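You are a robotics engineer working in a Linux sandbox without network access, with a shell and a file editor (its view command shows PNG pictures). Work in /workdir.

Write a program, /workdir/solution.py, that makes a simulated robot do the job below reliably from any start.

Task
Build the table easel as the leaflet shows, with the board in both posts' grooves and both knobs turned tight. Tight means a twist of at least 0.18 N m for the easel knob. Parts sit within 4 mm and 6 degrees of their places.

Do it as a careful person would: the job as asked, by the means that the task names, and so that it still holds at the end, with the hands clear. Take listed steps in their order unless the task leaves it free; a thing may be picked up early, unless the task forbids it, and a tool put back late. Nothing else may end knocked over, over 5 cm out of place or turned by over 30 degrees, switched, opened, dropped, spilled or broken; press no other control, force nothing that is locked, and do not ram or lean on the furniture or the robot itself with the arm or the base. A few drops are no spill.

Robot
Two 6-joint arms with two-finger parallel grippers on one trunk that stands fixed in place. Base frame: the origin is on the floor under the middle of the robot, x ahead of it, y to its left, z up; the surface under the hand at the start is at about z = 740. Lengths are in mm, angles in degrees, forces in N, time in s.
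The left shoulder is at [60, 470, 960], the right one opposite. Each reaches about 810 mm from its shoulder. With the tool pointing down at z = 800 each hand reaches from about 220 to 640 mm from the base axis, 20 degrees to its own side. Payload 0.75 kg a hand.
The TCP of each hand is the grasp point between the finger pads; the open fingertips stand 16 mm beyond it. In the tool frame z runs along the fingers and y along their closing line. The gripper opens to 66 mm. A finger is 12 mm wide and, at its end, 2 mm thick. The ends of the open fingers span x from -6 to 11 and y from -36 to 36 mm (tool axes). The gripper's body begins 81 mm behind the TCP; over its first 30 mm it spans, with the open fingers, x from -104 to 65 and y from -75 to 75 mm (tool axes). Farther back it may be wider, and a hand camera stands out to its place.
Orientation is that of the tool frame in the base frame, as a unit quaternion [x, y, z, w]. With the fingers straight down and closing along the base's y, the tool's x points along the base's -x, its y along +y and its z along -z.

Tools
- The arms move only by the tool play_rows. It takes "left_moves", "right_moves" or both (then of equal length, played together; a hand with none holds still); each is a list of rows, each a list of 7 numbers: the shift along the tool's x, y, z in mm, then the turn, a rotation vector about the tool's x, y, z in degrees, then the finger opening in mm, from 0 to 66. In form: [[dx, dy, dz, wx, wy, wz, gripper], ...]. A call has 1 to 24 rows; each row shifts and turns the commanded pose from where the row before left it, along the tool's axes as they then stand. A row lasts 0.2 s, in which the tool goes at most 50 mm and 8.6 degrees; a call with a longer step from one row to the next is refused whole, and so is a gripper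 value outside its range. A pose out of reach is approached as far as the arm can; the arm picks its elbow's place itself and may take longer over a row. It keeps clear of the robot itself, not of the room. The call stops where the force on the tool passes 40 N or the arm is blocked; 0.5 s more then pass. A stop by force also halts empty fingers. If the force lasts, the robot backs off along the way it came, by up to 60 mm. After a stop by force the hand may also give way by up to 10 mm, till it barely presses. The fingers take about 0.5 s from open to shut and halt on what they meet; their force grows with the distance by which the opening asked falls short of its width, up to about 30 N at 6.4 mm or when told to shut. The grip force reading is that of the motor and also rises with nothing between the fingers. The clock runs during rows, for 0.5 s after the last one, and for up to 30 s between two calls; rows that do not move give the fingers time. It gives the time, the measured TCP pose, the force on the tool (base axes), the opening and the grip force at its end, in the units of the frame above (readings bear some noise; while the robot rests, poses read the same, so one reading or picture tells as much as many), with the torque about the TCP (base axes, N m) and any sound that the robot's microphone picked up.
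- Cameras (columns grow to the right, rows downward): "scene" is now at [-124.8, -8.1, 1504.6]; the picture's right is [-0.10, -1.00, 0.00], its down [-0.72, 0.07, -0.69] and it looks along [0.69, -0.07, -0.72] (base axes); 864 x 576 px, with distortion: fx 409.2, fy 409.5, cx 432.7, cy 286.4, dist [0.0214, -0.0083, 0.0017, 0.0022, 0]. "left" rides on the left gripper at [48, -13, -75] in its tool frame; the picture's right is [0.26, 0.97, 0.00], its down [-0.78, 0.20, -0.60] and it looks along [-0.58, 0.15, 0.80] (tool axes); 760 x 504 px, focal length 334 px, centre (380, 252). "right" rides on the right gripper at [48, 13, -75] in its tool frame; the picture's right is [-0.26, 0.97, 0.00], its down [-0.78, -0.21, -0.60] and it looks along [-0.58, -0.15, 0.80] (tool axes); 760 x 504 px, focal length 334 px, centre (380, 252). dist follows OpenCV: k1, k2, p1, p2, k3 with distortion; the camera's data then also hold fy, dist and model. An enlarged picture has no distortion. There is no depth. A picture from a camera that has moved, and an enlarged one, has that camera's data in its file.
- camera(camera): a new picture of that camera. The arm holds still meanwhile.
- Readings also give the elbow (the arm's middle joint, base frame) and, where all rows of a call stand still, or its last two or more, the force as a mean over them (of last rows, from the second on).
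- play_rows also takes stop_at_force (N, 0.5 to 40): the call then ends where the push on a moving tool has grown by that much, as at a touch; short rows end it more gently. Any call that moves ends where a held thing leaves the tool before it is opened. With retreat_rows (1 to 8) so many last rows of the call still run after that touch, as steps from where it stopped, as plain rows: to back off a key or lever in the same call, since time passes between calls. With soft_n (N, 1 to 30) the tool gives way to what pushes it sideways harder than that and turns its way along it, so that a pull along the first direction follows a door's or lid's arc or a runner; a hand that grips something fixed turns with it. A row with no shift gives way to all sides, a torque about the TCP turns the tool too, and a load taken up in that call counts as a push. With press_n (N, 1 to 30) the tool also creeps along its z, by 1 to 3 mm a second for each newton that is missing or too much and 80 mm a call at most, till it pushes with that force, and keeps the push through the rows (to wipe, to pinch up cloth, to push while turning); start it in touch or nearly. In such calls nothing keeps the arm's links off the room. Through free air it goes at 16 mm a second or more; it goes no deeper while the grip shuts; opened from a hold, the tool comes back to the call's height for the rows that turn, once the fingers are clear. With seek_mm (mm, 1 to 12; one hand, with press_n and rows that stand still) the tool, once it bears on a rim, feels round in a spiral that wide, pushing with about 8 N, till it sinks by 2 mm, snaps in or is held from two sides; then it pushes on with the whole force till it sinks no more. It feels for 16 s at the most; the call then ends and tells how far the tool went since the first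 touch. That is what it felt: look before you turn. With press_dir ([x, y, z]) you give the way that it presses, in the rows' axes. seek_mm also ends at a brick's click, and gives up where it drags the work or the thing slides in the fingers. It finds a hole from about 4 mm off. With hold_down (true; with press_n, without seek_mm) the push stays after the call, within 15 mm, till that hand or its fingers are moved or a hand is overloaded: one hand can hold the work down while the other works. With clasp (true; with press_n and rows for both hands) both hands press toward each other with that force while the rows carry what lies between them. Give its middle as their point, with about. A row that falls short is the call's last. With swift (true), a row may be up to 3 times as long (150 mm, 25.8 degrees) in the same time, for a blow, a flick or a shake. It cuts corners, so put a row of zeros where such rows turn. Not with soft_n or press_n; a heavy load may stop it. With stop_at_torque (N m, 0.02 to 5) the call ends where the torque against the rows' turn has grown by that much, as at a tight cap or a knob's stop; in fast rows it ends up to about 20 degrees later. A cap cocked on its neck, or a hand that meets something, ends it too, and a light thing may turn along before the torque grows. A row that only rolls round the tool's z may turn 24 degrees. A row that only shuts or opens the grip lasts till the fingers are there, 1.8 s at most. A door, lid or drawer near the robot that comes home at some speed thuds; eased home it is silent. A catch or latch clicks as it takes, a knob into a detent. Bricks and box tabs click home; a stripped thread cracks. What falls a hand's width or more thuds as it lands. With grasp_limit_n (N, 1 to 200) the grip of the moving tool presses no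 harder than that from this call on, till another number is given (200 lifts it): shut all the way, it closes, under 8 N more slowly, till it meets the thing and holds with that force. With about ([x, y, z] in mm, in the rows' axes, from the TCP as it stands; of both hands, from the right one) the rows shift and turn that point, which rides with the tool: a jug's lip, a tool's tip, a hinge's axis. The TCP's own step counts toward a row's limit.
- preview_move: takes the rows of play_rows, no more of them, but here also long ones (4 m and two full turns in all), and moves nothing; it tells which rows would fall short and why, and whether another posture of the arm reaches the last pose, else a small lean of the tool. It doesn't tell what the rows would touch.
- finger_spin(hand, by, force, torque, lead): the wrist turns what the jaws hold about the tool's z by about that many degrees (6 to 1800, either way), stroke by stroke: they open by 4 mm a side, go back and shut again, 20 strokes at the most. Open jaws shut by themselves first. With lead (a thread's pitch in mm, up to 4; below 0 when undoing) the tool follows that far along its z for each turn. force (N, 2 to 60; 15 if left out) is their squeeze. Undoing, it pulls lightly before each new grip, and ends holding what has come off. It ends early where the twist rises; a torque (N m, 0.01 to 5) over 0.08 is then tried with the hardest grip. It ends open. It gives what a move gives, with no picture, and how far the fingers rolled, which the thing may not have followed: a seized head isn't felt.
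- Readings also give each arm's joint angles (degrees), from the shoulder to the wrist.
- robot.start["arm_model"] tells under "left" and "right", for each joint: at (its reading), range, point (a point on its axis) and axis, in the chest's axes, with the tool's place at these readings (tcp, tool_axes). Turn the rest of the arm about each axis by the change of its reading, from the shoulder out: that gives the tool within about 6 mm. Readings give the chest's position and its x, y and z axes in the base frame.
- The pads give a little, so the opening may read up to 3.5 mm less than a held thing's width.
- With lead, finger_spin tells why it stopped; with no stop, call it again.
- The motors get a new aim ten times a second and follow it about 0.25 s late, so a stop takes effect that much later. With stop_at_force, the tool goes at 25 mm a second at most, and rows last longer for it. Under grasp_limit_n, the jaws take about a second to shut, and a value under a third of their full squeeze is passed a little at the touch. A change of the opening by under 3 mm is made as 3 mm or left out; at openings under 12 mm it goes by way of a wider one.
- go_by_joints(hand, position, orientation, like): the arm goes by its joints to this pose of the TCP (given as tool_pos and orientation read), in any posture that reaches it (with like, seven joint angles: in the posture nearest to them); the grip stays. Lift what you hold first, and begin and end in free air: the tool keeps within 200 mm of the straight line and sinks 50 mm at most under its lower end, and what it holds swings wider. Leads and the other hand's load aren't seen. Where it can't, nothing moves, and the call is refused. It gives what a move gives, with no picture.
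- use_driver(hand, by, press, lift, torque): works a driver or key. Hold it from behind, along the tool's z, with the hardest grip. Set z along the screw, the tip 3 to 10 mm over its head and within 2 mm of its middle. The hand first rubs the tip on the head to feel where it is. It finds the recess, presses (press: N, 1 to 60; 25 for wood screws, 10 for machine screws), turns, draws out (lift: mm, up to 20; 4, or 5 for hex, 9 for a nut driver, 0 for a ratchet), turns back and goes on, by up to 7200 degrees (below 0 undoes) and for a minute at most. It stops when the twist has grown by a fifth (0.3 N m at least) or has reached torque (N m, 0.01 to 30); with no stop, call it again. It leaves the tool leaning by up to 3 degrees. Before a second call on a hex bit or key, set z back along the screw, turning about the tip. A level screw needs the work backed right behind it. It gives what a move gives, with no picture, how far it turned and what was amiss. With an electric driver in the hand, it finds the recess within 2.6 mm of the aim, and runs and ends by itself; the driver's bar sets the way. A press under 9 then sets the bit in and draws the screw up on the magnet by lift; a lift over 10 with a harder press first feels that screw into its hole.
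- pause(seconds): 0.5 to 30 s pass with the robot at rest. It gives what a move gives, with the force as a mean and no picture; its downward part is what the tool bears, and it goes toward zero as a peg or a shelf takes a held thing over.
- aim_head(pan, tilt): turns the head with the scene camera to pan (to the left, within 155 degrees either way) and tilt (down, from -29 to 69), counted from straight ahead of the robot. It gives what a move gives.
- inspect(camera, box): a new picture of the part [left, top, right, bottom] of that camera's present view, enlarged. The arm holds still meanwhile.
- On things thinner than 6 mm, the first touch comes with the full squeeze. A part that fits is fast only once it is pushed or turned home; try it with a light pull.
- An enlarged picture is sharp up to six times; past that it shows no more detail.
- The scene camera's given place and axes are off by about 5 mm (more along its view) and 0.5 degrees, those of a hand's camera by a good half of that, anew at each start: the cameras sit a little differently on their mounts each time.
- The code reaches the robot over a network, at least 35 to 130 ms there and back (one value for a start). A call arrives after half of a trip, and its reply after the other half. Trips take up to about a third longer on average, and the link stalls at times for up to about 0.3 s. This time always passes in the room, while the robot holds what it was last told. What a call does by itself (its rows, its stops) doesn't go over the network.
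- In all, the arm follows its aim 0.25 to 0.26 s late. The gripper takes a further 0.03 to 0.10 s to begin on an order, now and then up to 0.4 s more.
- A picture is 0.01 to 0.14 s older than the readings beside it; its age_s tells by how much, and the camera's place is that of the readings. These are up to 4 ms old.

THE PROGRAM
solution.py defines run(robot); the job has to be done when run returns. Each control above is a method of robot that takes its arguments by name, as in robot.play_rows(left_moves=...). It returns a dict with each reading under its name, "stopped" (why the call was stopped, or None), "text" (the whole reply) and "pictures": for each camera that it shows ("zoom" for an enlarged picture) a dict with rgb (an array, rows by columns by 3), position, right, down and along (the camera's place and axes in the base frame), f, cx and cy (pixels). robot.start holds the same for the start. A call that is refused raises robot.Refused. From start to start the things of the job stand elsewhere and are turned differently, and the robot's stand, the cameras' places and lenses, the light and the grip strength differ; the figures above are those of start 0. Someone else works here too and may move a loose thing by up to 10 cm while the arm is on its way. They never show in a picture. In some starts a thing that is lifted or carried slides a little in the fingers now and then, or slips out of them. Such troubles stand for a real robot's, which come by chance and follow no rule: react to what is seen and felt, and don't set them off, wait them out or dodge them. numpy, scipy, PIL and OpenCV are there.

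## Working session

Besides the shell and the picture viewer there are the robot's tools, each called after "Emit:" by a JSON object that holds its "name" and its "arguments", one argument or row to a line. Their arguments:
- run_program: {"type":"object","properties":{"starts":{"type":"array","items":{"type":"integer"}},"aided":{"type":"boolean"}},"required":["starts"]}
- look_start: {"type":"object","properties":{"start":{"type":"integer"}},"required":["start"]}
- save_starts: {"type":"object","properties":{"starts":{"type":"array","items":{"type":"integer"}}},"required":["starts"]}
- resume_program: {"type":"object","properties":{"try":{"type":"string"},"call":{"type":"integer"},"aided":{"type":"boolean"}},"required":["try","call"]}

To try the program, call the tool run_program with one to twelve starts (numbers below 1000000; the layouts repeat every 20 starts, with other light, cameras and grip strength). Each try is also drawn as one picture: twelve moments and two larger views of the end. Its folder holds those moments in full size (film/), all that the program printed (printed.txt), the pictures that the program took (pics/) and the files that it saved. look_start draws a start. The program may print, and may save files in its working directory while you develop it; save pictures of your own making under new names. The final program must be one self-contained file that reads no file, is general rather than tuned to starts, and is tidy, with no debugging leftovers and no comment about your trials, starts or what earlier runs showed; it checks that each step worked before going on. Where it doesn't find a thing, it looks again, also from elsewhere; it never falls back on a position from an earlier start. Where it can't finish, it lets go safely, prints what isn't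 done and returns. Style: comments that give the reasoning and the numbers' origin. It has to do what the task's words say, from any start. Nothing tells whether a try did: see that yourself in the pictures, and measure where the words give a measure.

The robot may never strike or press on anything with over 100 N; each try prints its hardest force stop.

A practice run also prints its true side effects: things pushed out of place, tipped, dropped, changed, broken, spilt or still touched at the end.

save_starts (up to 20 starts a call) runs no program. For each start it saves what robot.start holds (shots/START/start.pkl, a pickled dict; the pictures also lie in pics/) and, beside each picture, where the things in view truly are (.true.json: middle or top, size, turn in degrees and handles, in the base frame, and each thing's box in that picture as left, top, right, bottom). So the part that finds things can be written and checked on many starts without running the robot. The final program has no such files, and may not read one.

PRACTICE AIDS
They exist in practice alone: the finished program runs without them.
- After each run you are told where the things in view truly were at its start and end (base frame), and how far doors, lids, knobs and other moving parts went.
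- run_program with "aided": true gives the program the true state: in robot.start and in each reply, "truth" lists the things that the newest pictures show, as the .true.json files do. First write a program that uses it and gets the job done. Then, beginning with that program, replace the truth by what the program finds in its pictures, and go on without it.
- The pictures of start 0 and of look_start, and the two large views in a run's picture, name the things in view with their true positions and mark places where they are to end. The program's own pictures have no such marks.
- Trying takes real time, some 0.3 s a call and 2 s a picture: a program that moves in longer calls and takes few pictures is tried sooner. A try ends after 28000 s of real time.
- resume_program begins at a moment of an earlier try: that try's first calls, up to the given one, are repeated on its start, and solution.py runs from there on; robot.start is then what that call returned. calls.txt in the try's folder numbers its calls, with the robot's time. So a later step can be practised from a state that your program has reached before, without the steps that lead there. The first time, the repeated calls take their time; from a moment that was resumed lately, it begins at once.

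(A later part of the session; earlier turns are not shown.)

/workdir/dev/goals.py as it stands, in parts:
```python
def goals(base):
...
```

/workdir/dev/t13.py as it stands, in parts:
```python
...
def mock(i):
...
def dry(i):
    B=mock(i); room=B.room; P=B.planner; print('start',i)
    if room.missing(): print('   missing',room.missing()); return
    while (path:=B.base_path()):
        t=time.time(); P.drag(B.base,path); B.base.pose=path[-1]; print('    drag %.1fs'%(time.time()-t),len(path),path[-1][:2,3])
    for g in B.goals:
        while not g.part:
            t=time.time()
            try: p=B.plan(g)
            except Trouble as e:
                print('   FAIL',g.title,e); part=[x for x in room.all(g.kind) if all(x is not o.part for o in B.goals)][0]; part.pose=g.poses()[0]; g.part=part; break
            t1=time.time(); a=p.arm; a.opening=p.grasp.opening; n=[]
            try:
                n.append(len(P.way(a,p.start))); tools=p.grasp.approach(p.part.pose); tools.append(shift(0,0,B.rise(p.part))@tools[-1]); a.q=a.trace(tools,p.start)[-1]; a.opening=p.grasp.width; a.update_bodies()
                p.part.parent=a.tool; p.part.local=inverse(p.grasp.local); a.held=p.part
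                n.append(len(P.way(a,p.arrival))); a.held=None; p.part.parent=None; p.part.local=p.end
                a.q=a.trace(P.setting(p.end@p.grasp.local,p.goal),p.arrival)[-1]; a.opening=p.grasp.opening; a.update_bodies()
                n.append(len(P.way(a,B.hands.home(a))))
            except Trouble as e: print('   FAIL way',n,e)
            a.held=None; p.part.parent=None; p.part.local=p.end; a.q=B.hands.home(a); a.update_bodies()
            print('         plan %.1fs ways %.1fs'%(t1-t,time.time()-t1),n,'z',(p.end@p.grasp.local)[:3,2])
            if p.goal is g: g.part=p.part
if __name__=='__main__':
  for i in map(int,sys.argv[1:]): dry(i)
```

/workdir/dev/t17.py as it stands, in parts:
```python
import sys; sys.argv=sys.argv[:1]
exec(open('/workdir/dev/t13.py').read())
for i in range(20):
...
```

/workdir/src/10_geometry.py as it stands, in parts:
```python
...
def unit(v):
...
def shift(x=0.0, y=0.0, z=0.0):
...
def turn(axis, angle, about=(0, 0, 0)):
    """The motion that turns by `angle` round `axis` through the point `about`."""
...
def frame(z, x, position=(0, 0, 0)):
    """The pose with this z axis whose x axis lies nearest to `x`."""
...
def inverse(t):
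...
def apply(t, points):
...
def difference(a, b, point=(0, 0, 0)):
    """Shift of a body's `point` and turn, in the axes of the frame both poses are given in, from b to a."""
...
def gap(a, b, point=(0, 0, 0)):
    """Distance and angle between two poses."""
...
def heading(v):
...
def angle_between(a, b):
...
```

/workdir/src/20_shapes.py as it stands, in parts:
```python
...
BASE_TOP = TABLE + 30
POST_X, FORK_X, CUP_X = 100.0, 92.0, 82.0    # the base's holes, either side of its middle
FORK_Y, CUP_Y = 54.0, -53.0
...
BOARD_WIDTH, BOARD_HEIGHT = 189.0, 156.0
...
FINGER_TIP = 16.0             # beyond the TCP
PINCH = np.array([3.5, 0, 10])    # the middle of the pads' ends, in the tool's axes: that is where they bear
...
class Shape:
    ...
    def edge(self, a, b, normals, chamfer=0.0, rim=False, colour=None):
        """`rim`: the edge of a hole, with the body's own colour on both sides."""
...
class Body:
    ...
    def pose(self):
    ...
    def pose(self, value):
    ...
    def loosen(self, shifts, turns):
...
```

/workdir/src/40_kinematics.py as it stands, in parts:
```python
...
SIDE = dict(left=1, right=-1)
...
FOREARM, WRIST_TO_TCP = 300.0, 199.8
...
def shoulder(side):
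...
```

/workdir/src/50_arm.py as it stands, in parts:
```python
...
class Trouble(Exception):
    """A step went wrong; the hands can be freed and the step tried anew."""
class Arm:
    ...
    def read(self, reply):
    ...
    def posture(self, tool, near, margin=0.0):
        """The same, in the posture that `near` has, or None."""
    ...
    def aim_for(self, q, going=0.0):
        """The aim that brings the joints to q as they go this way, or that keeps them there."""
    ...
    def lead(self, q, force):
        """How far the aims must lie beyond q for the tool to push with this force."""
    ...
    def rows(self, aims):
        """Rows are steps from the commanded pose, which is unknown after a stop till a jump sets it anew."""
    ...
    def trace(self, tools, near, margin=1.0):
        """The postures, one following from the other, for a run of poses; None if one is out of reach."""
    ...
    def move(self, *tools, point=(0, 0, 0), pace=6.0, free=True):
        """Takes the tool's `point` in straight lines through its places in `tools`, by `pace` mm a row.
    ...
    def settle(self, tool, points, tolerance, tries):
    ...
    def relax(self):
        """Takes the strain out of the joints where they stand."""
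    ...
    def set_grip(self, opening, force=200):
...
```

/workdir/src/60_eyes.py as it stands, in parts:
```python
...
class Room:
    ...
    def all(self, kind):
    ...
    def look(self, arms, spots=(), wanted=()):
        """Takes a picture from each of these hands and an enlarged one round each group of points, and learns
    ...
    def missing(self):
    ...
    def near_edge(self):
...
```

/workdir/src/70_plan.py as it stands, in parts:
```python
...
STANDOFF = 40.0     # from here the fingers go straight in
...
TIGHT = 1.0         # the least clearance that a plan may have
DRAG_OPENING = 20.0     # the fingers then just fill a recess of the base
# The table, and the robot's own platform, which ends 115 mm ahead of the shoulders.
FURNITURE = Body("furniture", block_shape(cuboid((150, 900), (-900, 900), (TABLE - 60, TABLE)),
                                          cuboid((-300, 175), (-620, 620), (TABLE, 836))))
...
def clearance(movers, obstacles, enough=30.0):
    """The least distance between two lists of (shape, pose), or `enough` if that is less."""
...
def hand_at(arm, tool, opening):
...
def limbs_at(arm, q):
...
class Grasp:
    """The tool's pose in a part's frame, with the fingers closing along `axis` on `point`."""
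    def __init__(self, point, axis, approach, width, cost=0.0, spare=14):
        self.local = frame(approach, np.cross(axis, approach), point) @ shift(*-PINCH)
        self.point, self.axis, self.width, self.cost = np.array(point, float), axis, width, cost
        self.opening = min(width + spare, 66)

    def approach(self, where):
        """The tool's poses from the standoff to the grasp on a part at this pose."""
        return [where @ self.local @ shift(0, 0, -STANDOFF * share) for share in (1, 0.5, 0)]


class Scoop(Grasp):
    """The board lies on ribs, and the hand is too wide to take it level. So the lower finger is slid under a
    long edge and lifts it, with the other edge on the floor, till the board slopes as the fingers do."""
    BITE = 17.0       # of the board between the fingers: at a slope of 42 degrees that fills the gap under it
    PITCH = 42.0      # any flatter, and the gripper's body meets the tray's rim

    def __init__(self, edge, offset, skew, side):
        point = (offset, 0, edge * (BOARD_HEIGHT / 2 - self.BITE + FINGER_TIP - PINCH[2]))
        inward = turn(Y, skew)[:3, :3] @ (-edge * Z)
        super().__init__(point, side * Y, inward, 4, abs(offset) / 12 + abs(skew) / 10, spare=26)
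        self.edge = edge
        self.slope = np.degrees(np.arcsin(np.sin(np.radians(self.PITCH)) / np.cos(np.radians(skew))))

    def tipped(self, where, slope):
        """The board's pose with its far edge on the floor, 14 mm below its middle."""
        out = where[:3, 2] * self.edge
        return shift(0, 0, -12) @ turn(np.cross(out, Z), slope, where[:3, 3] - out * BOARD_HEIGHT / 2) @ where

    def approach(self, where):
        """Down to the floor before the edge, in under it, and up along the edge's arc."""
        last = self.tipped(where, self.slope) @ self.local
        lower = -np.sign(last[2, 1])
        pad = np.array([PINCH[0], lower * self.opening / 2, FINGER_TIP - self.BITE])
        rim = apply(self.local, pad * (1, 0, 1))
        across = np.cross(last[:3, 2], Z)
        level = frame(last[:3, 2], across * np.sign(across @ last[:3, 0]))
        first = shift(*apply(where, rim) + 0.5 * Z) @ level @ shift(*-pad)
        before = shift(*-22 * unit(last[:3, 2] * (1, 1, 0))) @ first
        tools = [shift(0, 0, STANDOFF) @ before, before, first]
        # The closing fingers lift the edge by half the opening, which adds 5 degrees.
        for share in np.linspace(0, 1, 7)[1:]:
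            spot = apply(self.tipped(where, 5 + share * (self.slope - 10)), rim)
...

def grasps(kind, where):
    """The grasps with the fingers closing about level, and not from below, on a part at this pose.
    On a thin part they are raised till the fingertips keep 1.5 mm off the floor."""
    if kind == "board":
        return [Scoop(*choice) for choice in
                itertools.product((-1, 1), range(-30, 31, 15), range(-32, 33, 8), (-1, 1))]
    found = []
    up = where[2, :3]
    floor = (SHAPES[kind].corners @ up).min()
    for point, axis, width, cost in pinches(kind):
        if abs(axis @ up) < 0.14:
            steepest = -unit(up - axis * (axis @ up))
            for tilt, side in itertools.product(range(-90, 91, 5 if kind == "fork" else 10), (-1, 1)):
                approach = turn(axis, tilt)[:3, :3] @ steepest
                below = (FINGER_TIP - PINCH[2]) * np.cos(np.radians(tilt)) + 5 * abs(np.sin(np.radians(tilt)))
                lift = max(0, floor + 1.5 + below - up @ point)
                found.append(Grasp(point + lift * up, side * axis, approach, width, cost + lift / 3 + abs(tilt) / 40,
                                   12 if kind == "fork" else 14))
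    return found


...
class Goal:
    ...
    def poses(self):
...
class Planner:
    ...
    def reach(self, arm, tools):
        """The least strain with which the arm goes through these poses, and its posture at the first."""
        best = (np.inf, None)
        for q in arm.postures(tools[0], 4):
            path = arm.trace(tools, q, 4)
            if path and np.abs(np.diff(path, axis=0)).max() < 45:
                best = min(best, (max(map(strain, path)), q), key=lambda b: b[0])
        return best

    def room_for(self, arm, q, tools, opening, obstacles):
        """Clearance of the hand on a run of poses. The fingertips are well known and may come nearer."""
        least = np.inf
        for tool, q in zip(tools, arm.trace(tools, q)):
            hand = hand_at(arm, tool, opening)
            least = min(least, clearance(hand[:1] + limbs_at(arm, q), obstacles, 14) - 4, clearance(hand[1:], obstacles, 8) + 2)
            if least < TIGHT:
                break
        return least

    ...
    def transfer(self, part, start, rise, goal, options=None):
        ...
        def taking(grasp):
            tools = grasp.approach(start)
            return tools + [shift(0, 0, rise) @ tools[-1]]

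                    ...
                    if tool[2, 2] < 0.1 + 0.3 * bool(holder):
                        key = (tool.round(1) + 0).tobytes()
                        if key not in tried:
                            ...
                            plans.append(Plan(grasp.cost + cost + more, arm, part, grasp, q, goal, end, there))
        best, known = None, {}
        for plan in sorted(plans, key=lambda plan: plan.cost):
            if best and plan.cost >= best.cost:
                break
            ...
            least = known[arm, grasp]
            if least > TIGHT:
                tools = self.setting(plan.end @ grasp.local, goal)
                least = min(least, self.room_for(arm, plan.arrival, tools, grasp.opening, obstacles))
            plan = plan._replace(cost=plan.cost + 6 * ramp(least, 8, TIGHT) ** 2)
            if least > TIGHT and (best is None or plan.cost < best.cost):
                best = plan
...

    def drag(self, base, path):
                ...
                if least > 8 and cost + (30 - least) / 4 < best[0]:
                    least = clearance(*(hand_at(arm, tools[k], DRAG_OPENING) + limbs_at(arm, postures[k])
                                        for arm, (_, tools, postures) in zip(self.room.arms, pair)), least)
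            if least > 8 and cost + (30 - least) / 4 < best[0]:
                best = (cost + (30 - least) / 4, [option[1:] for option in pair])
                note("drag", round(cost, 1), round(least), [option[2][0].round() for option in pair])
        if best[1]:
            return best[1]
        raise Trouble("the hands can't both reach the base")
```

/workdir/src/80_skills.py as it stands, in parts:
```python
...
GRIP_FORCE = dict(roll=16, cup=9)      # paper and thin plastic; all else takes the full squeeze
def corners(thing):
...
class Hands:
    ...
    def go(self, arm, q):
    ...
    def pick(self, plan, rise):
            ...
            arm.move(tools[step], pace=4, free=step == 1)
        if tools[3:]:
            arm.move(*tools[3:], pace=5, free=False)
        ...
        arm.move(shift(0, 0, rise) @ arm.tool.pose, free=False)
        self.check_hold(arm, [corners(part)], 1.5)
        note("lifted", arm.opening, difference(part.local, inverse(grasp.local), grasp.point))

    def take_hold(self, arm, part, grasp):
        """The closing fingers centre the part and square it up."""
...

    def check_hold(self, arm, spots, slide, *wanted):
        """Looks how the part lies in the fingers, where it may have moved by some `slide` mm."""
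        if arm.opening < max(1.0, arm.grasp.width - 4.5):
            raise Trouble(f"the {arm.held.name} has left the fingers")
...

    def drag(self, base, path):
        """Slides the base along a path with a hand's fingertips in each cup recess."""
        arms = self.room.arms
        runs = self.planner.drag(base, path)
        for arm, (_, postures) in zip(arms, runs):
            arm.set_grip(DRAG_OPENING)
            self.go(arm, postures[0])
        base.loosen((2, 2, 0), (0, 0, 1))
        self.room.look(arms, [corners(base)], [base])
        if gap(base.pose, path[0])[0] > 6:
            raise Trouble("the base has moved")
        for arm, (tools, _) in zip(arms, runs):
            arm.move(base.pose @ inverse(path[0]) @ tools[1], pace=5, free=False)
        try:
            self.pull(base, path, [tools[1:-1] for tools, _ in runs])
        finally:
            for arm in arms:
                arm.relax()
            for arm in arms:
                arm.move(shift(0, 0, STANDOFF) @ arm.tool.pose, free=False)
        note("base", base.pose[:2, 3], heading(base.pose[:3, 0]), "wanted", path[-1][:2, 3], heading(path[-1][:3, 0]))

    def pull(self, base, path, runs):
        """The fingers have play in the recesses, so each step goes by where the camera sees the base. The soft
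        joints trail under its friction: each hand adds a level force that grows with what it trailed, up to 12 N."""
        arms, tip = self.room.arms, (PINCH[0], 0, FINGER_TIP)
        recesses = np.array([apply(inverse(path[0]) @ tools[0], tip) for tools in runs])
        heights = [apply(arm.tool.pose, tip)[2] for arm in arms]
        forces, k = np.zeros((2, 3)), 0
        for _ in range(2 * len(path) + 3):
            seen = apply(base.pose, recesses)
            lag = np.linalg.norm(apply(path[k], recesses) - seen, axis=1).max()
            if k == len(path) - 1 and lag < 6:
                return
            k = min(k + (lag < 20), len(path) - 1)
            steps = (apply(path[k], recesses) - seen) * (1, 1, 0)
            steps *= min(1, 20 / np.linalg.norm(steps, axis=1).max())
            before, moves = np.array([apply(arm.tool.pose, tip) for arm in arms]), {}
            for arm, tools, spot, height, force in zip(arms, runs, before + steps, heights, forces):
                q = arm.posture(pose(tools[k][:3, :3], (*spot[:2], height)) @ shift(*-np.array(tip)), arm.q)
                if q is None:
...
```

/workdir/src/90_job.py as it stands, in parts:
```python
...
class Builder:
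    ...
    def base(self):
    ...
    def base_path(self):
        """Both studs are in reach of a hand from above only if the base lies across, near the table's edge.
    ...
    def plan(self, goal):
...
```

View /workdir/runs/015_start0/film.png

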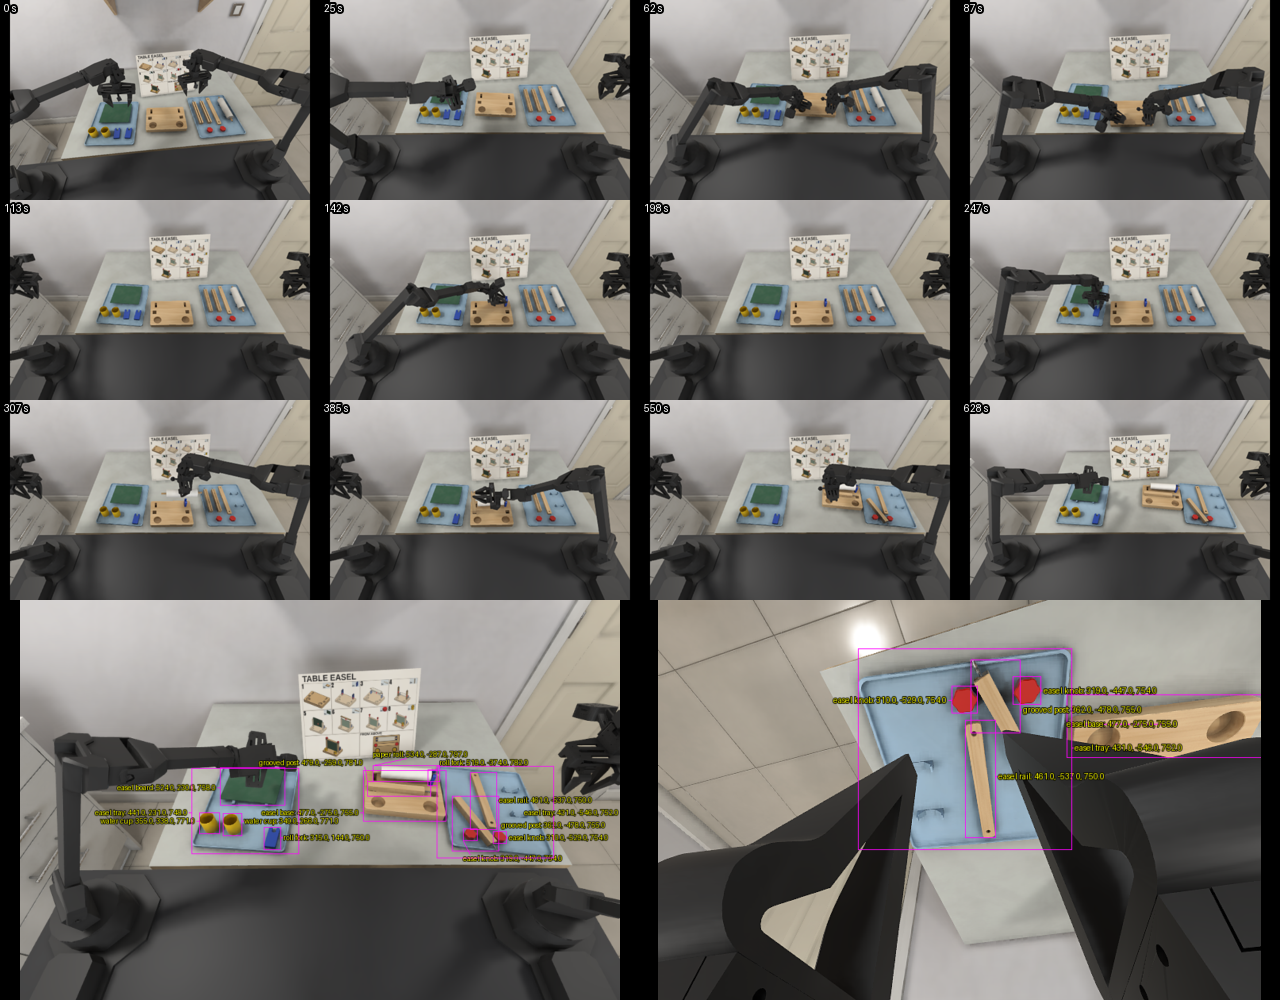

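View /workdir/dev/a.png

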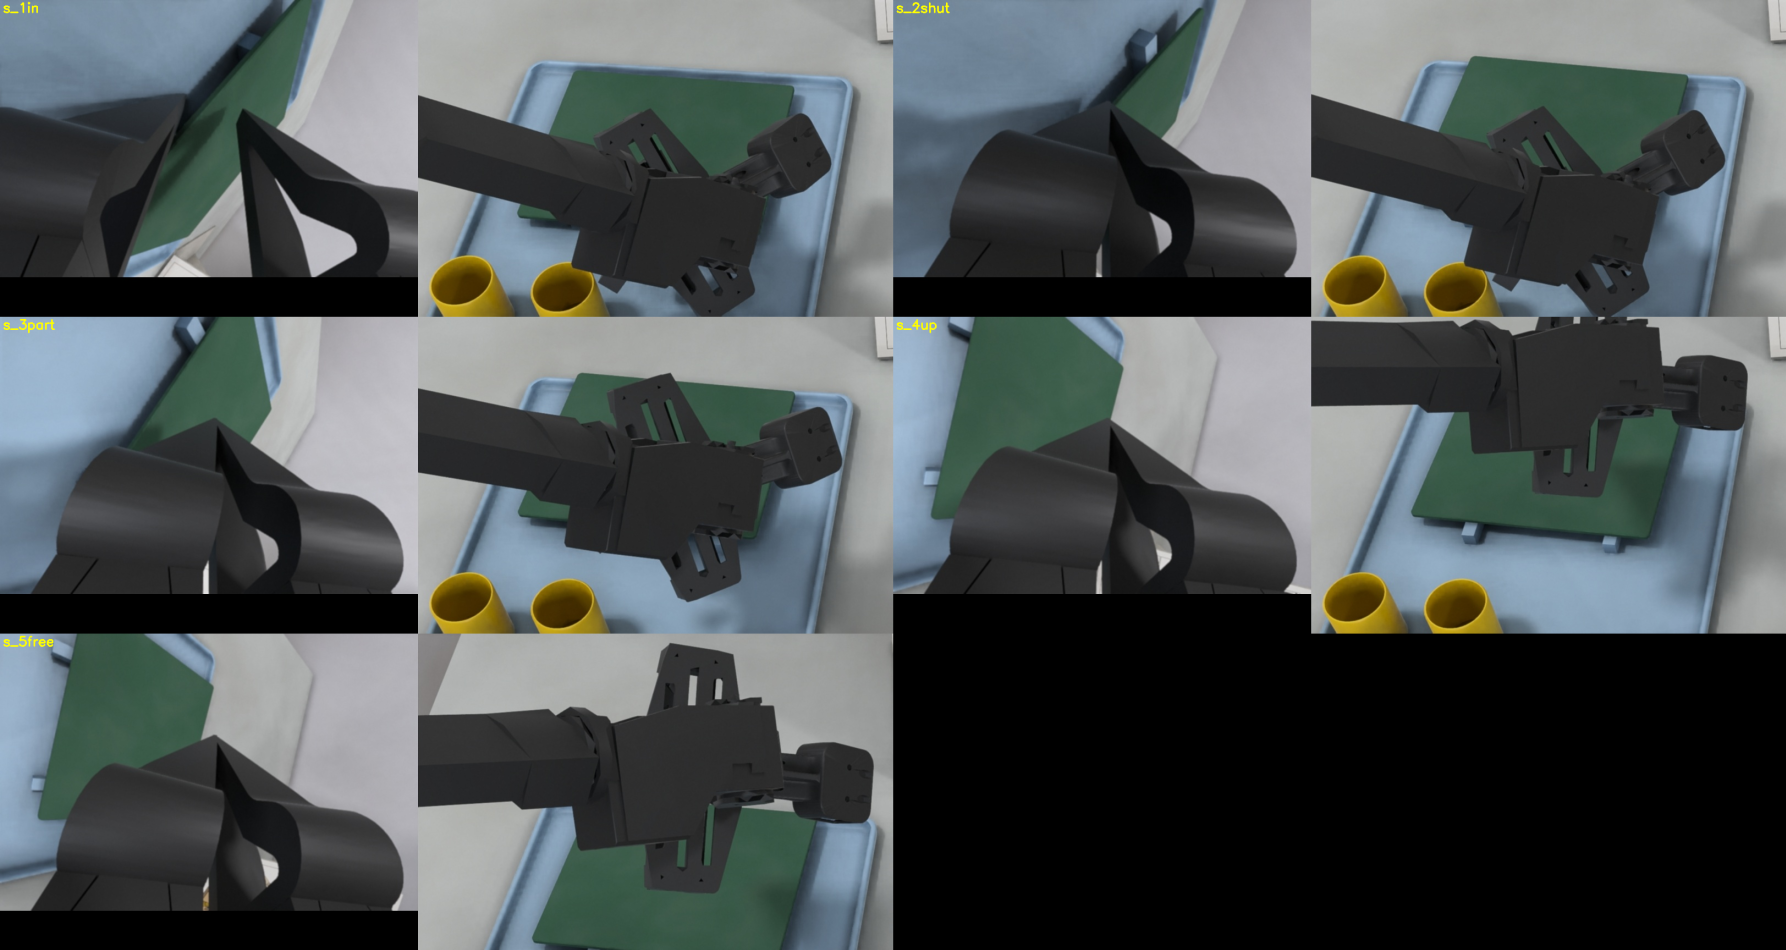

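```bash
cd /workdir; python3 - <<'E'
p='src/70_plan.py'; s=open(p).read()
i,j=s.index("class Scoop(Grasp):"),s.index("def grasps(kind, where):")
s=s[:i]+'''class Scoop(Grasp):
    """The board lies on ribs, and the hand is too wide to take it level. So the hand, wide open and sloping
    as little as it can, slides its lower finger under a long edge. That finger lifts the edge as it closes."""
    BITE = 18.0       # of the board between the fingers: at a slope of 30 degrees that fills the gap under it

    def __init__(self, edge, offset, skew, side, slope):
        inward = turn(Y, skew)[:3, :3] @ (-edge * Z)
        self.rim = np.array([offset, 0, edge * BOARD_HEIGHT / 2])
        super().__init__(self.rim + inward * (self.BITE - FINGER_TIP + PINCH[2]), side * Y, inward, 4,
                         abs(offset) / 12 + abs(skew) / 10 + (slope - 22) / 1.5, spare=62)
        self.edge, self.slope = edge, slope
        self.extra_rise = BOARD_HEIGHT * np.sin(np.radians(slope)) - self.opening / 2

    def approach(self, where):
        """Down to the floor before the edge, and in under it."""
        out, rim = where[:3, 2] * self.edge, apply(where, self.rim)
        tool = turn(np.cross(out, Z), self.slope, rim) @ where @ self.local
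        # The board is 4 mm thick, and at the bite the finger's face has fallen back by 1.5 mm.
        under = shift(0, 0, -1.5) @ tool @ shift(0, np.sign(tool[2, 1]) * (self.opening / 2 + 1.5))
        before = shift(*(self.BITE + 8) * out) @ under
        return [shift(0, 0, STANDOFF) @ before, before, under]


'''+s[j:]
s=s.replace("""        self.opening = min(width + spare, 66)
""","""        self.opening, self.extra_rise = min(width + spare, 66), 0
""")
s=s.replace("itertools.product((-1, 1), range(-30, 31, 15), range(-32, 33, 8), (-1, 1))]","itertools.product((-1, 1), range(-28, 29, 14), range(-30, 31, 10), (-1, 1), (24, 27, 30, 33, 37))]")
s=s.replace("return tools + [shift(0, 0, rise) @ tools[-1]]","return tools + [shift(0, 0, rise + grasp.extra_rise) @ tools[-1]]")
s=s.replace("DRAG_OPENING = 20.0     # the fingers then just fill a recess of the base\n","")
i,j=s.index("    def drag(self, base, path):"),s.index("        best = (np.inf, None)\n        for pair in")
s=s[:i]+'''    def wall_run(self, arm, wall, path):
        """The tool's poses that hold a wall of the base along its path, after and before one 40 mm above.
        The pads pivot on the wall, so the hand can lean along it as far as the reach asks."""
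        leans = np.radians(sorted(range(-46, 47, 2), key=abs))
        tools = []
        for where in path:
            spot, along = apply(where, wall.point), where[:3, :3] @ np.cross(wall.axis, Z)
            ways = np.outer(np.sin(leans), along) - np.outer(np.cos(leans), Z)
            # Within 560 mm of the shoulder the elbow is still well bent.
            far = np.linalg.norm(spot - (WRIST_TO_TCP + PINCH[2]) * ways - shoulder(arm.side), axis=1) - 560
            way = ways[np.argmin(np.maximum(far, 0) ** 2 + (25 * leans) ** 2)]
            tools.append(frame(way, np.cross(where[:3, :3] @ wall.axis, way), spot) @ shift(*-PINCH))
        return [tools[0] @ shift(0, 0, -STANDOFF), *tools, tools[-1] @ shift(0, 0, -STANDOFF)]

    def drag(self, base, path):
        """For each arm a grasp on the wall between a cup's recess and the base's edge, and its poses and postures."""
        pairs = []
        for sides in ((-1, 1), (1, -1)):
            choices = [[], []]
            for arm, side, options in zip(self.room.arms, sides, choices):
                obstacles = self.obstacles(arm, [base])
                walls = (((side * 114.5, CUP_Y, -8), X, 21), ((side * CUP_X, -80.5, -8), Y, 11))
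                for (point, axis, width), flip in itertools.product(walls, (-1, 1)):
                    wall = Grasp(point, flip * axis, -Z, width)
                    tools = self.wall_run(arm, wall, path)
                    cost, q = self.reach(arm, tools)
                    if q is not None and self.room_for(arm, q, tools, wall.opening, obstacles) > 4:
                        options.append((cost + 4 * max(1 + tool[2, 2] for tool in tools), wall, tools, arm.trace(tools, q)))
            pairs += itertools.product(*choices)
'''+s[j:]
s=s.replace("""                    least = clearance(*(hand_at(arm, tools[k], DRAG_OPENING) + limbs_at(arm, postures[k])
                                        for arm, (_, tools, postures) in zip(self.room.arms, pair)), least)""","""                    least = clearance(*(hand_at(arm, tools[k], wall.opening) + limbs_at(arm, postures[k])
                                        for arm, (_, wall, tools, postures) in zip(self.room.arms, pair)), least)""")
s=s.replace("""                note("drag", round(cost, 1), round(least), [option[2][0].round() for option in pair])
        if best[1]:
""","""        if best[1]:
            note("drag", round(best[0], 1), [(o[0].point, o[2][0].round(), o[2][-1].round(), round(max(angle_between(t[:3, 2], -Z) for t in o[1]))) for o in best[1]])
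""")
# a part that is in the hand already may use the margins up
s=s.replace("""            if least > TIGHT and (best is None or plan.cost < best.cost):""","""            if least > needed and (best is None or plan.cost < best.cost):""")
s=s.replace("""            if least > TIGHT:
                tools = self.setting""","""            if least > needed:
                tools = self.setting""")
s=s.replace("""        best, known = None, {}
""","""        best, known = None, {}
        needed = TIGHT - 3 * bool(holder)       # once the part is in the hand, the margins may be used up
""")
s=s.replace("""            if least < TIGHT:
                break
        return least""","""            if least < TIGHT - 3:
                break
        return least""")
open(p,'w').write(s)

p='src/80_skills.py'; s=open(p).read()
i,j=s.index("        if tools[3:]:"),s.index("        self.check_hold(arm, [corners(part)], 1.5)")
s=s[:i]+'''        if not isinstance(grasp, Scoop):
            arm.settle(tools[2], [PINCH], 1.3, 2)
        note("at grasp", difference(arm.tool.pose, tools[2]))
        self.close(arm, grasp, part)
        if isinstance(grasp, Scoop):
            part.pose = arm.tool.pose @ inverse(grasp.local)
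        self.take_hold(arm, part, grasp)
        arm.move(shift(0, 0, rise + grasp.extra_rise) @ arm.tool.pose, free=False)
'''+s[j:]
s=s.replace("""    def take_hold(self, arm, part, grasp):""","""    def close(self, arm, grasp, part):
        arm.set_grip(0, GRIP_FORCE.get(part.name, 200))
        note("closed", arm.opening, grasp.width)
        if not grasp.holds(arm.opening) or arm.opening > grasp.width + 8:
            raise Trouble(f"the fingers didn't close on the {part.name}")

    def take_hold(self, arm, part, grasp):""")
s=s.replace("if arm.opening < max(1.0, arm.grasp.width - 4.5):","if not arm.grasp.holds(arm.opening):")
i=s.index("    def drag(self, base, path):")
s=s[:i]+'''    def drag(self, base, path):
        """Slides the base along a path, held at its two ends."""
        arms = self.room.arms
        walls, runs, postures = zip(*self.planner.drag(base, path))
        for arm, wall, (first, *_) in zip(arms, walls, postures):
            arm.set_grip(wall.opening)
            self.go(arm, first)
        base.loosen((2, 2, 0), (0, 0, 1))
        self.room.look(arms, [corners(base)], [base])
        if gap(base.pose, path[0])[0] > 6:
            raise Trouble("the base has moved")
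        for arm, tools in zip(arms, runs):
            arm.move(base.pose @ inverse(path[0]) @ tools[1], pace=5, free=False)
        try:
            for arm, wall in zip(arms, walls):
                self.close(arm, wall, base)
            self.pull(base, path, walls, [tools[1:-1] for tools in runs])
        finally:
            for arm, wall in zip(arms, walls):
                arm.relax()
                arm.set_grip(wall.opening)
            for arm in arms:
                arm.move(arm.tool.pose @ shift(0, 0, -STANDOFF), free=False)
            base.loosen((3, 3, 0), (0, 0, 2))
        self.room.look(arms, [corners(base)], [base])
        note("base", base.pose[:2, 3], heading(base.pose[:3, 0]), "wanted", path[-1][:2, 3], heading(path[-1][:3, 0]))

    def pull(self, base, path, walls, runs):
        """The soft joints trail under the base's friction, so each hand adds a level force that grows with
        what the base trailed, up to 8 N, and takes 1.5 N of its weight."""
        arms = self.room.arms

        def pads():
            return np.array([apply(arm.tool.pose, PINCH) for arm in arms])

        holds, forces = apply(inverse(base.pose), pads()), np.zeros((2, 3))
        for k in [*range(1, len(path)), len(path) - 1]:
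            spots, moves = apply(path[k], holds), {}
            for arm, tools, spot, force in zip(arms, runs, spots, forces):
                q = arm.posture(pose(tools[k][:3, :3], spot) @ shift(*-PINCH), arm.q)
                if q is None:
                    raise Trouble("the hands can't both reach the base")
                aim = arm.aim_for(q, q - arm.q) + arm.lead(q, force + 1.5 * Z)
                moves[arm.hand + "_moves"] = arm.rows(np.linspace(arm.aim, aim, 7)[1:])
            reply = self.room.robot.play_rows(**moves)
            for arm in arms:
                arm.read(reply)
                arm.aim = None if reply["stopped"] else arm.aim
            if not all(wall.holds(arm.opening) for arm, wall in zip(arms, walls)):
                return
            swung = turn(Z, heading(pads()[1] - pads()[0]) - heading(holds[1] - holds[0]))
            base.pose = shift(*(pads().mean(0) - apply(swung, holds.mean(0)))[:2], BASE_TOP) @ swung
            forces = 0.9 * forces + 0.2 * (spots - apply(base.pose, holds))
            forces /= np.maximum(1, np.linalg.norm(forces, axis=1, keepdims=True) / 8)
            note("   dragged", k, (pads() - spots).ravel().round(), forces[:, :2].ravel().round(1), *[np.round(reply[h + "_wrist_force"]) for h in SIDE], arms[0].opening, arms[1].opening)
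            if reply["stopped"]:
                return
'''
open(p,'w').write(s)
p='src/70_plan.py'; s=open(p).read()
s=s.replace('''    def approach(self, where):
        """The tool's poses from the standoff''','''    def holds(self, opening):
        """The pads give by 3.5 mm at most."""
        return opening > max(1.0, self.width - 4.5)

    def approach(self, where):
        """The tool's poses from the standoff''')
open(p,'w').write(s)
E
cat > dev/t16.py <<'E'
exec(open('/workdir/dev/t13.py').read().split("if __name__")[0])
for i in map(int,sys.argv[1:]):
    B=mock(i); room=B.room; P=B.planner; print('start',i)
    if room.missing(): continue
    try:
        while (path:=B.base_path()):
            P.drag(B.base,path); B.base.pose=path[-1]
    except Trouble as e: print('FAIL',e); B.base.pose=shift(room.near_edge()+80,0,770)@turn(Z,-90)
    for g in B.goals[:5]:
        g.part=[x for x in room.all(g.kind) if all(x is not o.part for o in B.goals)][0]; g.part.pose=g.poses()[0]
    t=time.time(); note=lambda *a:None
    try: p=B.plan(B.goals[5]); g=p.grasp; print('    board %.1fs'%(time.time()-t),round(p.cost,1),p.arm.hand,g.edge,g.rim[0],'skew',round(np.degrees(np.arcsin(g.local[0,2]))),'slope',g.slope,p.start.round(),p.arrival.round())
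    except Trouble as e: print('FAIL',e)
    note=lambda *a:print('   ',str(a).replace('array',''))
E
python3 dev/t16.py 0 1 2 3 4 5 6 7 8 9 > /tmp/a.txt & python3 dev/t16.py 10 11 12 13 14 15 17 18 19 > /tmp/b.txt; wait; cat /tmp/a.txt /tmp/b.txt | tr -s ' ' | cut -c1-230
```

```text
start 0
 drag 0.6 [(array([-114.5, -53. , -8. ]), array([-56., 48., 62., 0., 70., 127.]), array([-62., 36., 85., 0., 59., 118.]), 0), (array([114.5, -53. , -8. ]), array([ 41., 24., 108., 0., 49., 44.]), array([ 51., 20., 115., 0., 45., 5
 board 1.0s 22.5 left -1 28.0 skew -30 slope 33 [-60. 37. 108. 73. 67. 147.] [-56. 35. 37. -17. 84. 33.]
start 1
 ('drag', np.float64(9.3), [(([-114.5, -53. , -8. ]), ([ -60., 49., 62., -10., 52., -150.]), ([-57., 27., 101., 0., 51., -57.]), 18), (([ 82. , -80.5, -8. ]), ([ 42., 51., 59., -13., 56., 43.]), ([ 62., 29., 99., 0., 52., 152.]), 
 board 1.9s 15.3 left -1 28.0 skew -20 slope 30 [-52. 32. 120. 81. 63. 133.] [-53. 25. 50. -12. 89. 35.]
start 2
 ('drag', np.float64(0.0), [(([-114.5, -53. , -8. ]), ([-55., 45., 68., 0., 67., -59.]), ([-58., 33., 92., 0., 56., -58.]), 0), (([114.5, -53. , -8. ]), ([ 41., 28., 101., 0., 52., 37.]), ([ 53., 25., 106., 0., 49., 53.]), 0)])
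 board 1.3s 19.3 left -1 14.0 skew -30 slope 33 [-55. 37. 108. 73. 67. 147.] [-53. 30. 44. -18. 81. 36.]
start 3
FAIL the hands can't both reach the base
 board 1.8s 15.4 left -1 28.0 skew -20 slope 30 [-49. 28. 129. -85. -57. -53.] [-53. 26. 48. -12. 90. 36.]
start 4
 ('drag', np.float64(0.3), [(([-114.5, -53. , -8. ]), ([-49., 47., 64., 0., 69., 141.]), ([-59., 29., 99., 0., 52., 121.]), 0), (([114.5, -53. , -8. ]), ([44., 30., 97., 0., 53., 54.]), ([ 56., 26., 104., 0., 50., 56.]), 0)])
 board 1.7s 15.9 left -1 28.0 skew -20 slope 30 [-57. 31. 121. 83. 62. 133.] [-54. 29. 43. -12. 91. 34.]
start 5
 ('drag', np.float64(0.0), [(([-114.5, -53. , -8. ]), ([-58., 39., 80., 0., 61., -60.]), ([-58., 32., 93., 0., 55., -58.]), 0), (([114.5, -53. , -8. ]), ([ 47., 24., 108., 0., 48., 45.]), ([ 53., 25., 106., 0., 49., 53.]), 0)])
 board 1.4s 17.6 left -1 0.0 skew -30 slope 37 [-54. 33. 115. 75. 62. -33.] [ -54. 30. 45. -17. 80. -145.]
start 6
FAIL the hands can't both reach the base
 board 1.8s 15.2 left -1 28.0 skew -20 slope 30 [-42. 26. 134. -74. -54. -57.] [-53. 25. 49. -12. 89. 35.]
start 7
FAIL the hands can't both reach the base
 board 1.8s 14.2 left -1 28.0 skew -10 slope 27 [-61. 30. 126. -91. -61. -58.] [-59. 29. 42. -5. 101. 30.]
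start 8
FAIL the hands can't both reach the base
 board 1.9s 15.3 left -1 28.0 skew -20 slope 30 [-44. 25. 137. -82. -58. -59.] [-54. 24. 51. -12. 88. 35.]
start 9
 ('drag', np.float64(0.0), [(([-114.5, -53. , -8. ]), ([-44., 42., 74., 0., 64., -41.]), ([-52., 31., 95., 0., 54., -52.]), 0), (([114.5, -53. , -8. ]), ([45., 41., 77., 0., 63., 48.]), ([52., 31., 95., 0., 54., 52.]), 0)])
 board 1.6s 17.5 left -1 0.0 skew -30 slope 37 [-42. 34. 111. 73. 63. -30.] [ -49. 29. 46. -19. 81. -140.]
start 10
 drag 13.4 [(array([-114.5, -53. , -8. ]), array([ -54., 50., 65., -16., 40., -147.]), array([-51., 33., 92., 0., 56., -51.]), 28), (array([ 82. , -80.5, -8. ]), array([ 43., 52., 63., -30., 36., 50.]), array([ 56., 33., 90., 0., 
 board 1.4s 18.7 left -1 14.0 skew -30 slope 37 [-45. 37. 106. 73. 63. -27.] [ -46. 30. 45. -20. 83. -137.]
start 11
 ('drag', np.float64(0.0), [(([-114.5, -53. , -8. ]), ([-52., 45., 69., 0., 67., -53.]), ([-60., 35., 88., 0., 58., -60.]), 0), (([114.5, -53. , -8. ]), ([42., 30., 97., 0., 53., 41.]), ([ 52., 21., 112., 0., 47., 52.]), 0)])
 board 1.2s 20.5 left -1 28.0 skew -30 slope 33 [-59. 36. 109. 73. 67. 146.] [-54. 30. 44. -17. 81. 34.]
start 12
 ('drag', np.float64(0.4), [(([-114.5, -53. , -8. ]), ([-41., 35., 88., 0., 57., -44.]), ([-48., 30., 96., 0., 54., -48.]), 0), (([114.5, -53. , -8. ]), ([ 48., 48., 63., 0., 69., -135.]), ([ 53., 35., 86., 0., 58., -127.]), 0)])
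 board 1.8s 17.4 left -1 28.0 skew -20 slope 30 [-35. 29. 126. -77. -53. -51.] [-46. 33. 37. -14. 95. 41.]
start 13
 ('drag', np.float64(8.6), [(([-114.5, -53. , -8. ]), ([ -61., 49., 64., -10., 46., -154.]), ([-59., 31., 95., 0., 54., -59.]), 22), (([ 82. , -80.5, -8. ]), ([ 41., 51., 59., -10., 57., 37.]), ([ 61., 24., 107., 0., 49., 151.]), 
 board 1.6s 17.2 left -1 0.0 skew -30 slope 37 [-54. 35. 110. 67. 68. -31.] [ -55. 28. 48. -17. 79. -146.]
start 14
 ('drag', np.float64(0.0), [(([-114.5, -53. , -8. ]), ([-52., 46., 66., 0., 68., 119.]), ([-59., 29., 97., 0., 53., 121.]), 0), (([114.5, -53. , -8. ]), ([38., 35., 87., 0., 58., 29.]), ([ 55., 25., 105., 0., 50., 55.]), 0)])
 board 1.8s 16.6 left -1 28.0 skew -20 slope 30 [-55. 29. 126. -88. -58. -50.] [-54. 31. 40. -11. 92. 33.]
start 15
 ('drag', np.float64(0.0), [(([-114.5, -53. , -8. ]), ([-52., 34., 89., 0., 57., -59.]), ([-57., 27., 102., 0., 51., -57.]), 0), (([114.5, -53. , -8. ]), ([47., 34., 89., 0., 57., 40.]), ([ 57., 27., 102., 0., 51., 57.]), 0)])
 board 1.9s 15.3 left -1 28.0 skew -20 slope 30 [-52. 26. 134. -82. -57. -56.] [-54. 25. 51. -12. 88. 35.]
start 17
 ('drag', np.float64(1.6), [(([-114.5, -53. , -8. ]), ([-37., 31., 95., 0., 54., -34.]), ([-48., 20., 114., 0., 46., -48.]), 0), (([ 82. , -80.5, -8. ]), ([ 55., 50., 58., 2., 68., 147.]), ([ 65., 41., 75., 0., 64., 155.]), 4)])
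 board 2.1s 12.4 left -1 28.0 skew -10 slope 27 [-28. 23. 149. -38. -57. -80.] [-48. 20. 57. -7. 96. 41.]
start 18
FAIL the hands can't both reach the base
 board 1.3s 19.1 left -1 0.0 skew -30 slope 37 [-45. 34. 111. 77. 60. -29.] [ -47. 34. 39. -20. 85. -139.]
start 19
 ('drag', np.float64(0.0), [(([-114.5, -53. , -8. ]), ([-42., 32., 93., 0., 55., -36.]), ([-53., 25., 106., 0., 49., -53.]), 0), (([114.5, -53. , -8. ]), ([52., 42., 73., 0., 64., 58.]), ([57., 32., 92., 0., 56., 57.]), 0)])
 board 2.2s 15.1 left -1 28.0 skew -20 slope 30 [-43. 25. 138. -72. -55. -61.] [-49. 21. 56. -13. 87. 39.]
```

```bash
cd /workdir; cat > dev/t17.py <<'E'
exec(open('/workdir/dev/t13.py').read().split("if __name__")[0])
for i in (3,6,7,8,18):
    B=mock(i); P=B.planner; path=B.base_path(); print('start',i,len(path),path[0][:2,3],heading(path[0][:3,0]))
    for arm in B.room.arms:
        out=[]
        for side in (-1,1):
            for (point,axis,width),flip in itertools.product((((side*114.5,CUP_Y,-8),X,21),((side*CUP_X,-80.5,-8),Y,11)),(-1,1)):
                wall=Grasp(point,flip*axis,-Z,width); tools=P.wall_run(arm,wall,path)
                n=max([0]+[k for k in range(2,len(tools)+1) if P.reach(arm,tools[:k])[1] is not None])
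                c,q=P.reach(arm,tools[:n]) if n else (0,None)
                out.append('%d/%s'%(n,round(P.room_for(arm,q,tools[:n],wall.opening,P.obstacles(arm,[B.base]))) if n else '-'))
        print('  ',arm.hand,out)
for i in (0,5,1):
    B=mock(i); P=B.planner; room=B.room; B.base.pose=shift(room.near_edge()+80,0,770)@turn(Z,-90); arm=room.arms[0]; b=room.all('board')[0]
    room.things=[t for t in room.things if t.name!='fork']; print('start',i)
    for slope in (24,27,30):
      for skew in (-20,-10,0):
        row=[]
        for side in (-1,1):
            g=Scoop(-1,28,skew,side,slope); tools=g.approach(b.pose); c,q=P.reach(arm,tools)
            if q is None: row.append('unreach'); continue
            names=['wall']+[x.name for x in room.things+room.arms[1].bodies+[FURNITURE] if x is not b]
            v={n+str(k):P.room_for(arm,q,tools,66,[o]) for k,(n,o) in enumerate(zip(names,P.obstacles(arm,[b])))}
            row.append('%.0f '%c+' '.join('%s %.1f'%kv for kv in v.items() if kv[1]<5))
        print('  ',slope,skew,row)
E
python3 dev/t17.py
```

```text
start 3 13 [393.  -9.] 79.99999999991999
   left ['0/-', '0/-', '0/-', '0/-', '6/10', '13/10', '5/10', '5/10']
   right ['15/10', '15/10', '6/10', '15/10', '0/-', '0/-', '7/10', '15/10']
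start 6 20 [456.  53.] -0.9999999999989999
   left ['22/10', '22/10', '12/10', '22/10', '0/-', '0/-', '0/-', '0/-']
   right ['14/1', '8/10', '22/8', '22/8', '0/-', '0/-', '22/10', '22/10']
start 7 19 [405. -83.] -3.9999999999959996
   left ['21/0', '21/1', '0/-', '0/-', '0/-', '0/-', '0/-', '0/-']
   right ['21/-9', '7/9', '21/10', '21/10', '21/6', '10/7', '21/10', '21/0']
start 8 19 [453.  44.] -167.999999999832
   left ['21/-4', '10/-1', '21/-5', '21/10', '21/-3', '7/10', '21/10', '21/10']
   right ['0/-', '0/-', '0/-', '0/-', '21/10', '21/10', '21/-12', '12/-31']
start 18 19 [443. -53.] 175.99999999982396
   left ['0/-', '0/-', '21/10', '21/10', '14/10', '8/10', '21/10', '21/10']
   right ['0/-', '0/-', '0/-', '0/-', '21/10', '21/10', '5/10', '5/2']
start 0
   24 -20 ['2 cup5 -1.7 tray10 -4.8 furniture17 -0.8', '2 tray10 -3.2 furniture17 0.8']
   24 -10 ['2 cup5 -2.6 tray10 -0.6 furniture17 3.4', '2 cup5 1.8 tray10 0.3 furniture17 4.3']
   24 0 ['1 cup5 -8.5 tray10 1.6', '1 cup3 3.1 cup5 -3.9 tray10 1.6']
   27 -20 ['2 cup5 1.5 tray10 -1.2 furniture17 2.8', '2 tray10 0.7 furniture17 4.7']
   27 -10 ['2 cup5 -1.9 tray10 3.6', '2 cup5 1.8 tray10 4.5']
   27 0 ['1 cup5 -5.2', '1 cup5 -4.5']
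   30 -20 ['2 cup5 4.2 tray10 2.5', '2 tray10 4.6']
   30 -10 ['2 cup5 0.6', '2 cup5 1.6 tray10 4.9']
   30 0 ['1 cup5 -2.0', '1 cup5 -4.0']
start 5
   24 -20 ['2 cup5 -1.7 tray11 -4.8 furniture17 -0.8', '2 tray11 -3.2 furniture17 0.8']
   24 -10 ['2 cup5 -3.3 tray11 -0.6 furniture17 3.4', '2 cup5 1.2 tray11 0.3 furniture17 4.3']
   24 0 ['1 cup5 -8.5 tray11 1.4', '1 cup3 3.5 cup5 -4.6 tray11 1.4']
   27 -20 ['2 cup5 1.8 tray11 -1.2 furniture17 2.8', '2 tray11 0.7 furniture17 4.7']
   27 -10 ['2 cup5 -1.6 tray11 3.6', '2 cup5 1.2 tray11 4.5']
   27 0 ['1 cup5 -5.2', '1 cup5 -5.4']
   30 -20 ['2 cup5 4.5 tray11 2.5', '2 tray11 4.6']
   30 -10 ['2 cup5 0.4', '2 cup5 1.0 tray11 4.9']
   30 0 ['1 cup5 -2.0', '1 cup5 -4.6']
start 1
   24 -20 ['2 cup5 -1.8 tray10 -4.8 furniture17 -0.8', '2 tray10 -3.2 furniture17 0.8']
   24 -10 ['2 cup5 -5.2 tray10 -0.6 furniture17 3.4', '2 cup5 2.6 tray10 0.3 furniture17 4.3']
   24 0 ['2 cup5 -8.5 tray10 1.0', '1 cup3 2.8 cup5 -3.0 tray10 1.0']
   27 -20 ['2 cup5 1.2 tray10 -1.2 furniture17 2.8', '2 tray10 0.7 furniture17 4.7']
   27 -10 ['2 cup5 -2.2 tray10 3.6', '2 cup5 2.6 tray10 4.5']
   27 0 ['2 cup5 -5.2', '2 cup5 -3.4']
   30 -20 ['2 cup5 3.9 tray10 2.5', '2 tray10 4.6']
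   30 -10 ['2 cup5 0.3', '2 cup5 2.4 tray10 4.9']
   30 0 ['2 cup5 -2.0', '2 cup5 -3.9']
```

```bash
cd /workdir; python3 - <<'E'
p='src/70_plan.py'; s=open(p).read()
i,j=s.index("    def wall_run(self, arm, wall, path):"),s.index("        return [tools[0] @ shift(0, 0, -STANDOFF), *tools")
s=s[:i]+'''    def wall_run(self, arm, wall, path, within):
        """The tool's poses that hold a wall of the base along its path, after and before one 40 mm off it.
        The hand leans to keep its wrist `within` so many mm of the shoulder: freely along the wall, since
        the pads pivot on it, and a little across it, since they taper."""
        along, across = np.radians(list(itertools.product(range(-50, 51, 2), range(-10, 11, 2)))).T
        leaning = unit(np.outer(np.tan(along), np.cross(wall.axis, Z)) + np.outer(np.tan(across), wall.axis) - Z)
        tools = []
        for where in path:
            spot, ways = apply(where, wall.point), leaning @ where[:3, :3].T
            far = np.linalg.norm(spot - (WRIST_TO_TCP + PINCH[2]) * ways - shoulder(arm.side), axis=1) - within
            way = ways[np.argmin(np.maximum(far, 0) ** 2 + (60 * along) ** 2 + (150 * across) ** 2)]
            tools.append(frame(way, np.cross(where[:3, :3] @ wall.axis, way), spot) @ shift(*-PINCH))
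'''+s[j:]
s=s.replace("""                for (point, axis, width), flip in itertools.product(walls, (-1, 1)):
                    wall = Grasp(point, flip * axis, -Z, width)
                    tools = self.wall_run(arm, wall, path)""","""                for (point, axis, width), flip, within in itertools.product(walls, (-1, 1), (575, 540, 480)):
                    wall = Grasp(point, flip * axis, -Z, width)
                    tools = self.wall_run(arm, wall, path, within)""")
s=s.replace("""            return best[1]
        raise Trouble("the hands can't both reach the base")""","""        return best[1]""")
s=s.replace('''and its poses and postures."""
        pairs''','''and its poses and
        postures along the path; None if the hands can't both follow it."""
        pairs''')
open(p,'w').write(s)
p='src/80_skills.py'; s=open(p).read()
s=s.replace('''        """Slides the base along a path, held at its two ends."""
        arms = self.room.arms
        walls, runs, postures = zip(*self.planner.drag(base, path))
''','''        """Slides the base along a path, held at its two ends, as far as one grasp allows."""
        arms = self.room.arms
        while not (plan := self.planner.drag(base, path)):
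            path = path[:len(path) * 2 // 3]
            if len(path) < 2:
                raise Trouble("the hands can't both reach the base")
        walls, runs, postures = zip(*plan)
''')
open(p,'w').write(s)
p='dev/t13.py'; s=open(p).read()
s=s.replace("t=time.time(); P.drag(B.base,path); B.base","t=time.time()\n        while not P.drag(B.base,path): path=path[:len(path)*2//3]; assert len(path)>1\n        B.base")
open(p,'w').write(s)
E
cat > dev/t16.py <<'E'
exec(open('/workdir/dev/t13.py').read().split("if __name__")[0])
note=lambda *a:print('   ',a[1],[(x[0][:2].tolist(),x[3]) for x in a[2]],end='')
for i in map(int,sys.argv[1:]):
    B=mock(i); room=B.room; P=B.planner; print('start',i)
    if len(room.all('tray'))<2: continue
    n=0
    while (path:=B.base_path()) and (n:=n+1)<6:
        t=time.time(); N=len(path)
        while len(path)>1 and not P.drag(B.base,path): path=path[:len(path)*2//3]
        if len(path)<2: print('FAIL'); break
        B.base.pose=path[-1]; print(' %d/%d %.0fs'%(len(path),N,time.time()-t),round(heading(path[-1][:3,0])))
E
python3 dev/t16.py 1 3 6 7 > /tmp/a.txt & python3 dev/t16.py 8 10 13 18 > /tmp/b.txt; wait; cat /tmp/a.txt /tmp/b.txt | tr -s ' ' | cut -c1-230
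```

```text
start 1
 6.0 [([-114.5, -53.0], 20), ([82.0, -80.5], 20)] 20/20 2s -90
start 3
 7.7 [([114.5, -53.0], 41), ([-114.5, -53.0], 0)] 13/13 1s -5
 1.1 [([-114.5, -53.0], 2), ([82.0, -80.5], 8)] 16/16 2s -90
start 6
 9.3 [([-114.5, -53.0], 18), ([82.0, -80.5], 32)] 20/20 2s -90
start 7
 2.8 [([-114.5, -53.0], 28), ([82.0, -80.5], 10)] 3/19 5s -4
FAIL
start 8
 2.7 [([-82.0, -80.5], 25), ([114.5, -53.0], 36)] 19/19 2s -90
start 10
 11.2 [([-114.5, -53.0], 30), ([82.0, -80.5], 36)] 20/20 2s -90
start 13
 6.5 [([-114.5, -53.0], 24), ([82.0, -80.5], 18)] 21/21 2s -90
start 18
 9.9 [([-82.0, -80.5], 32), ([114.5, -53.0], 32)] 19/19 2s -90
```

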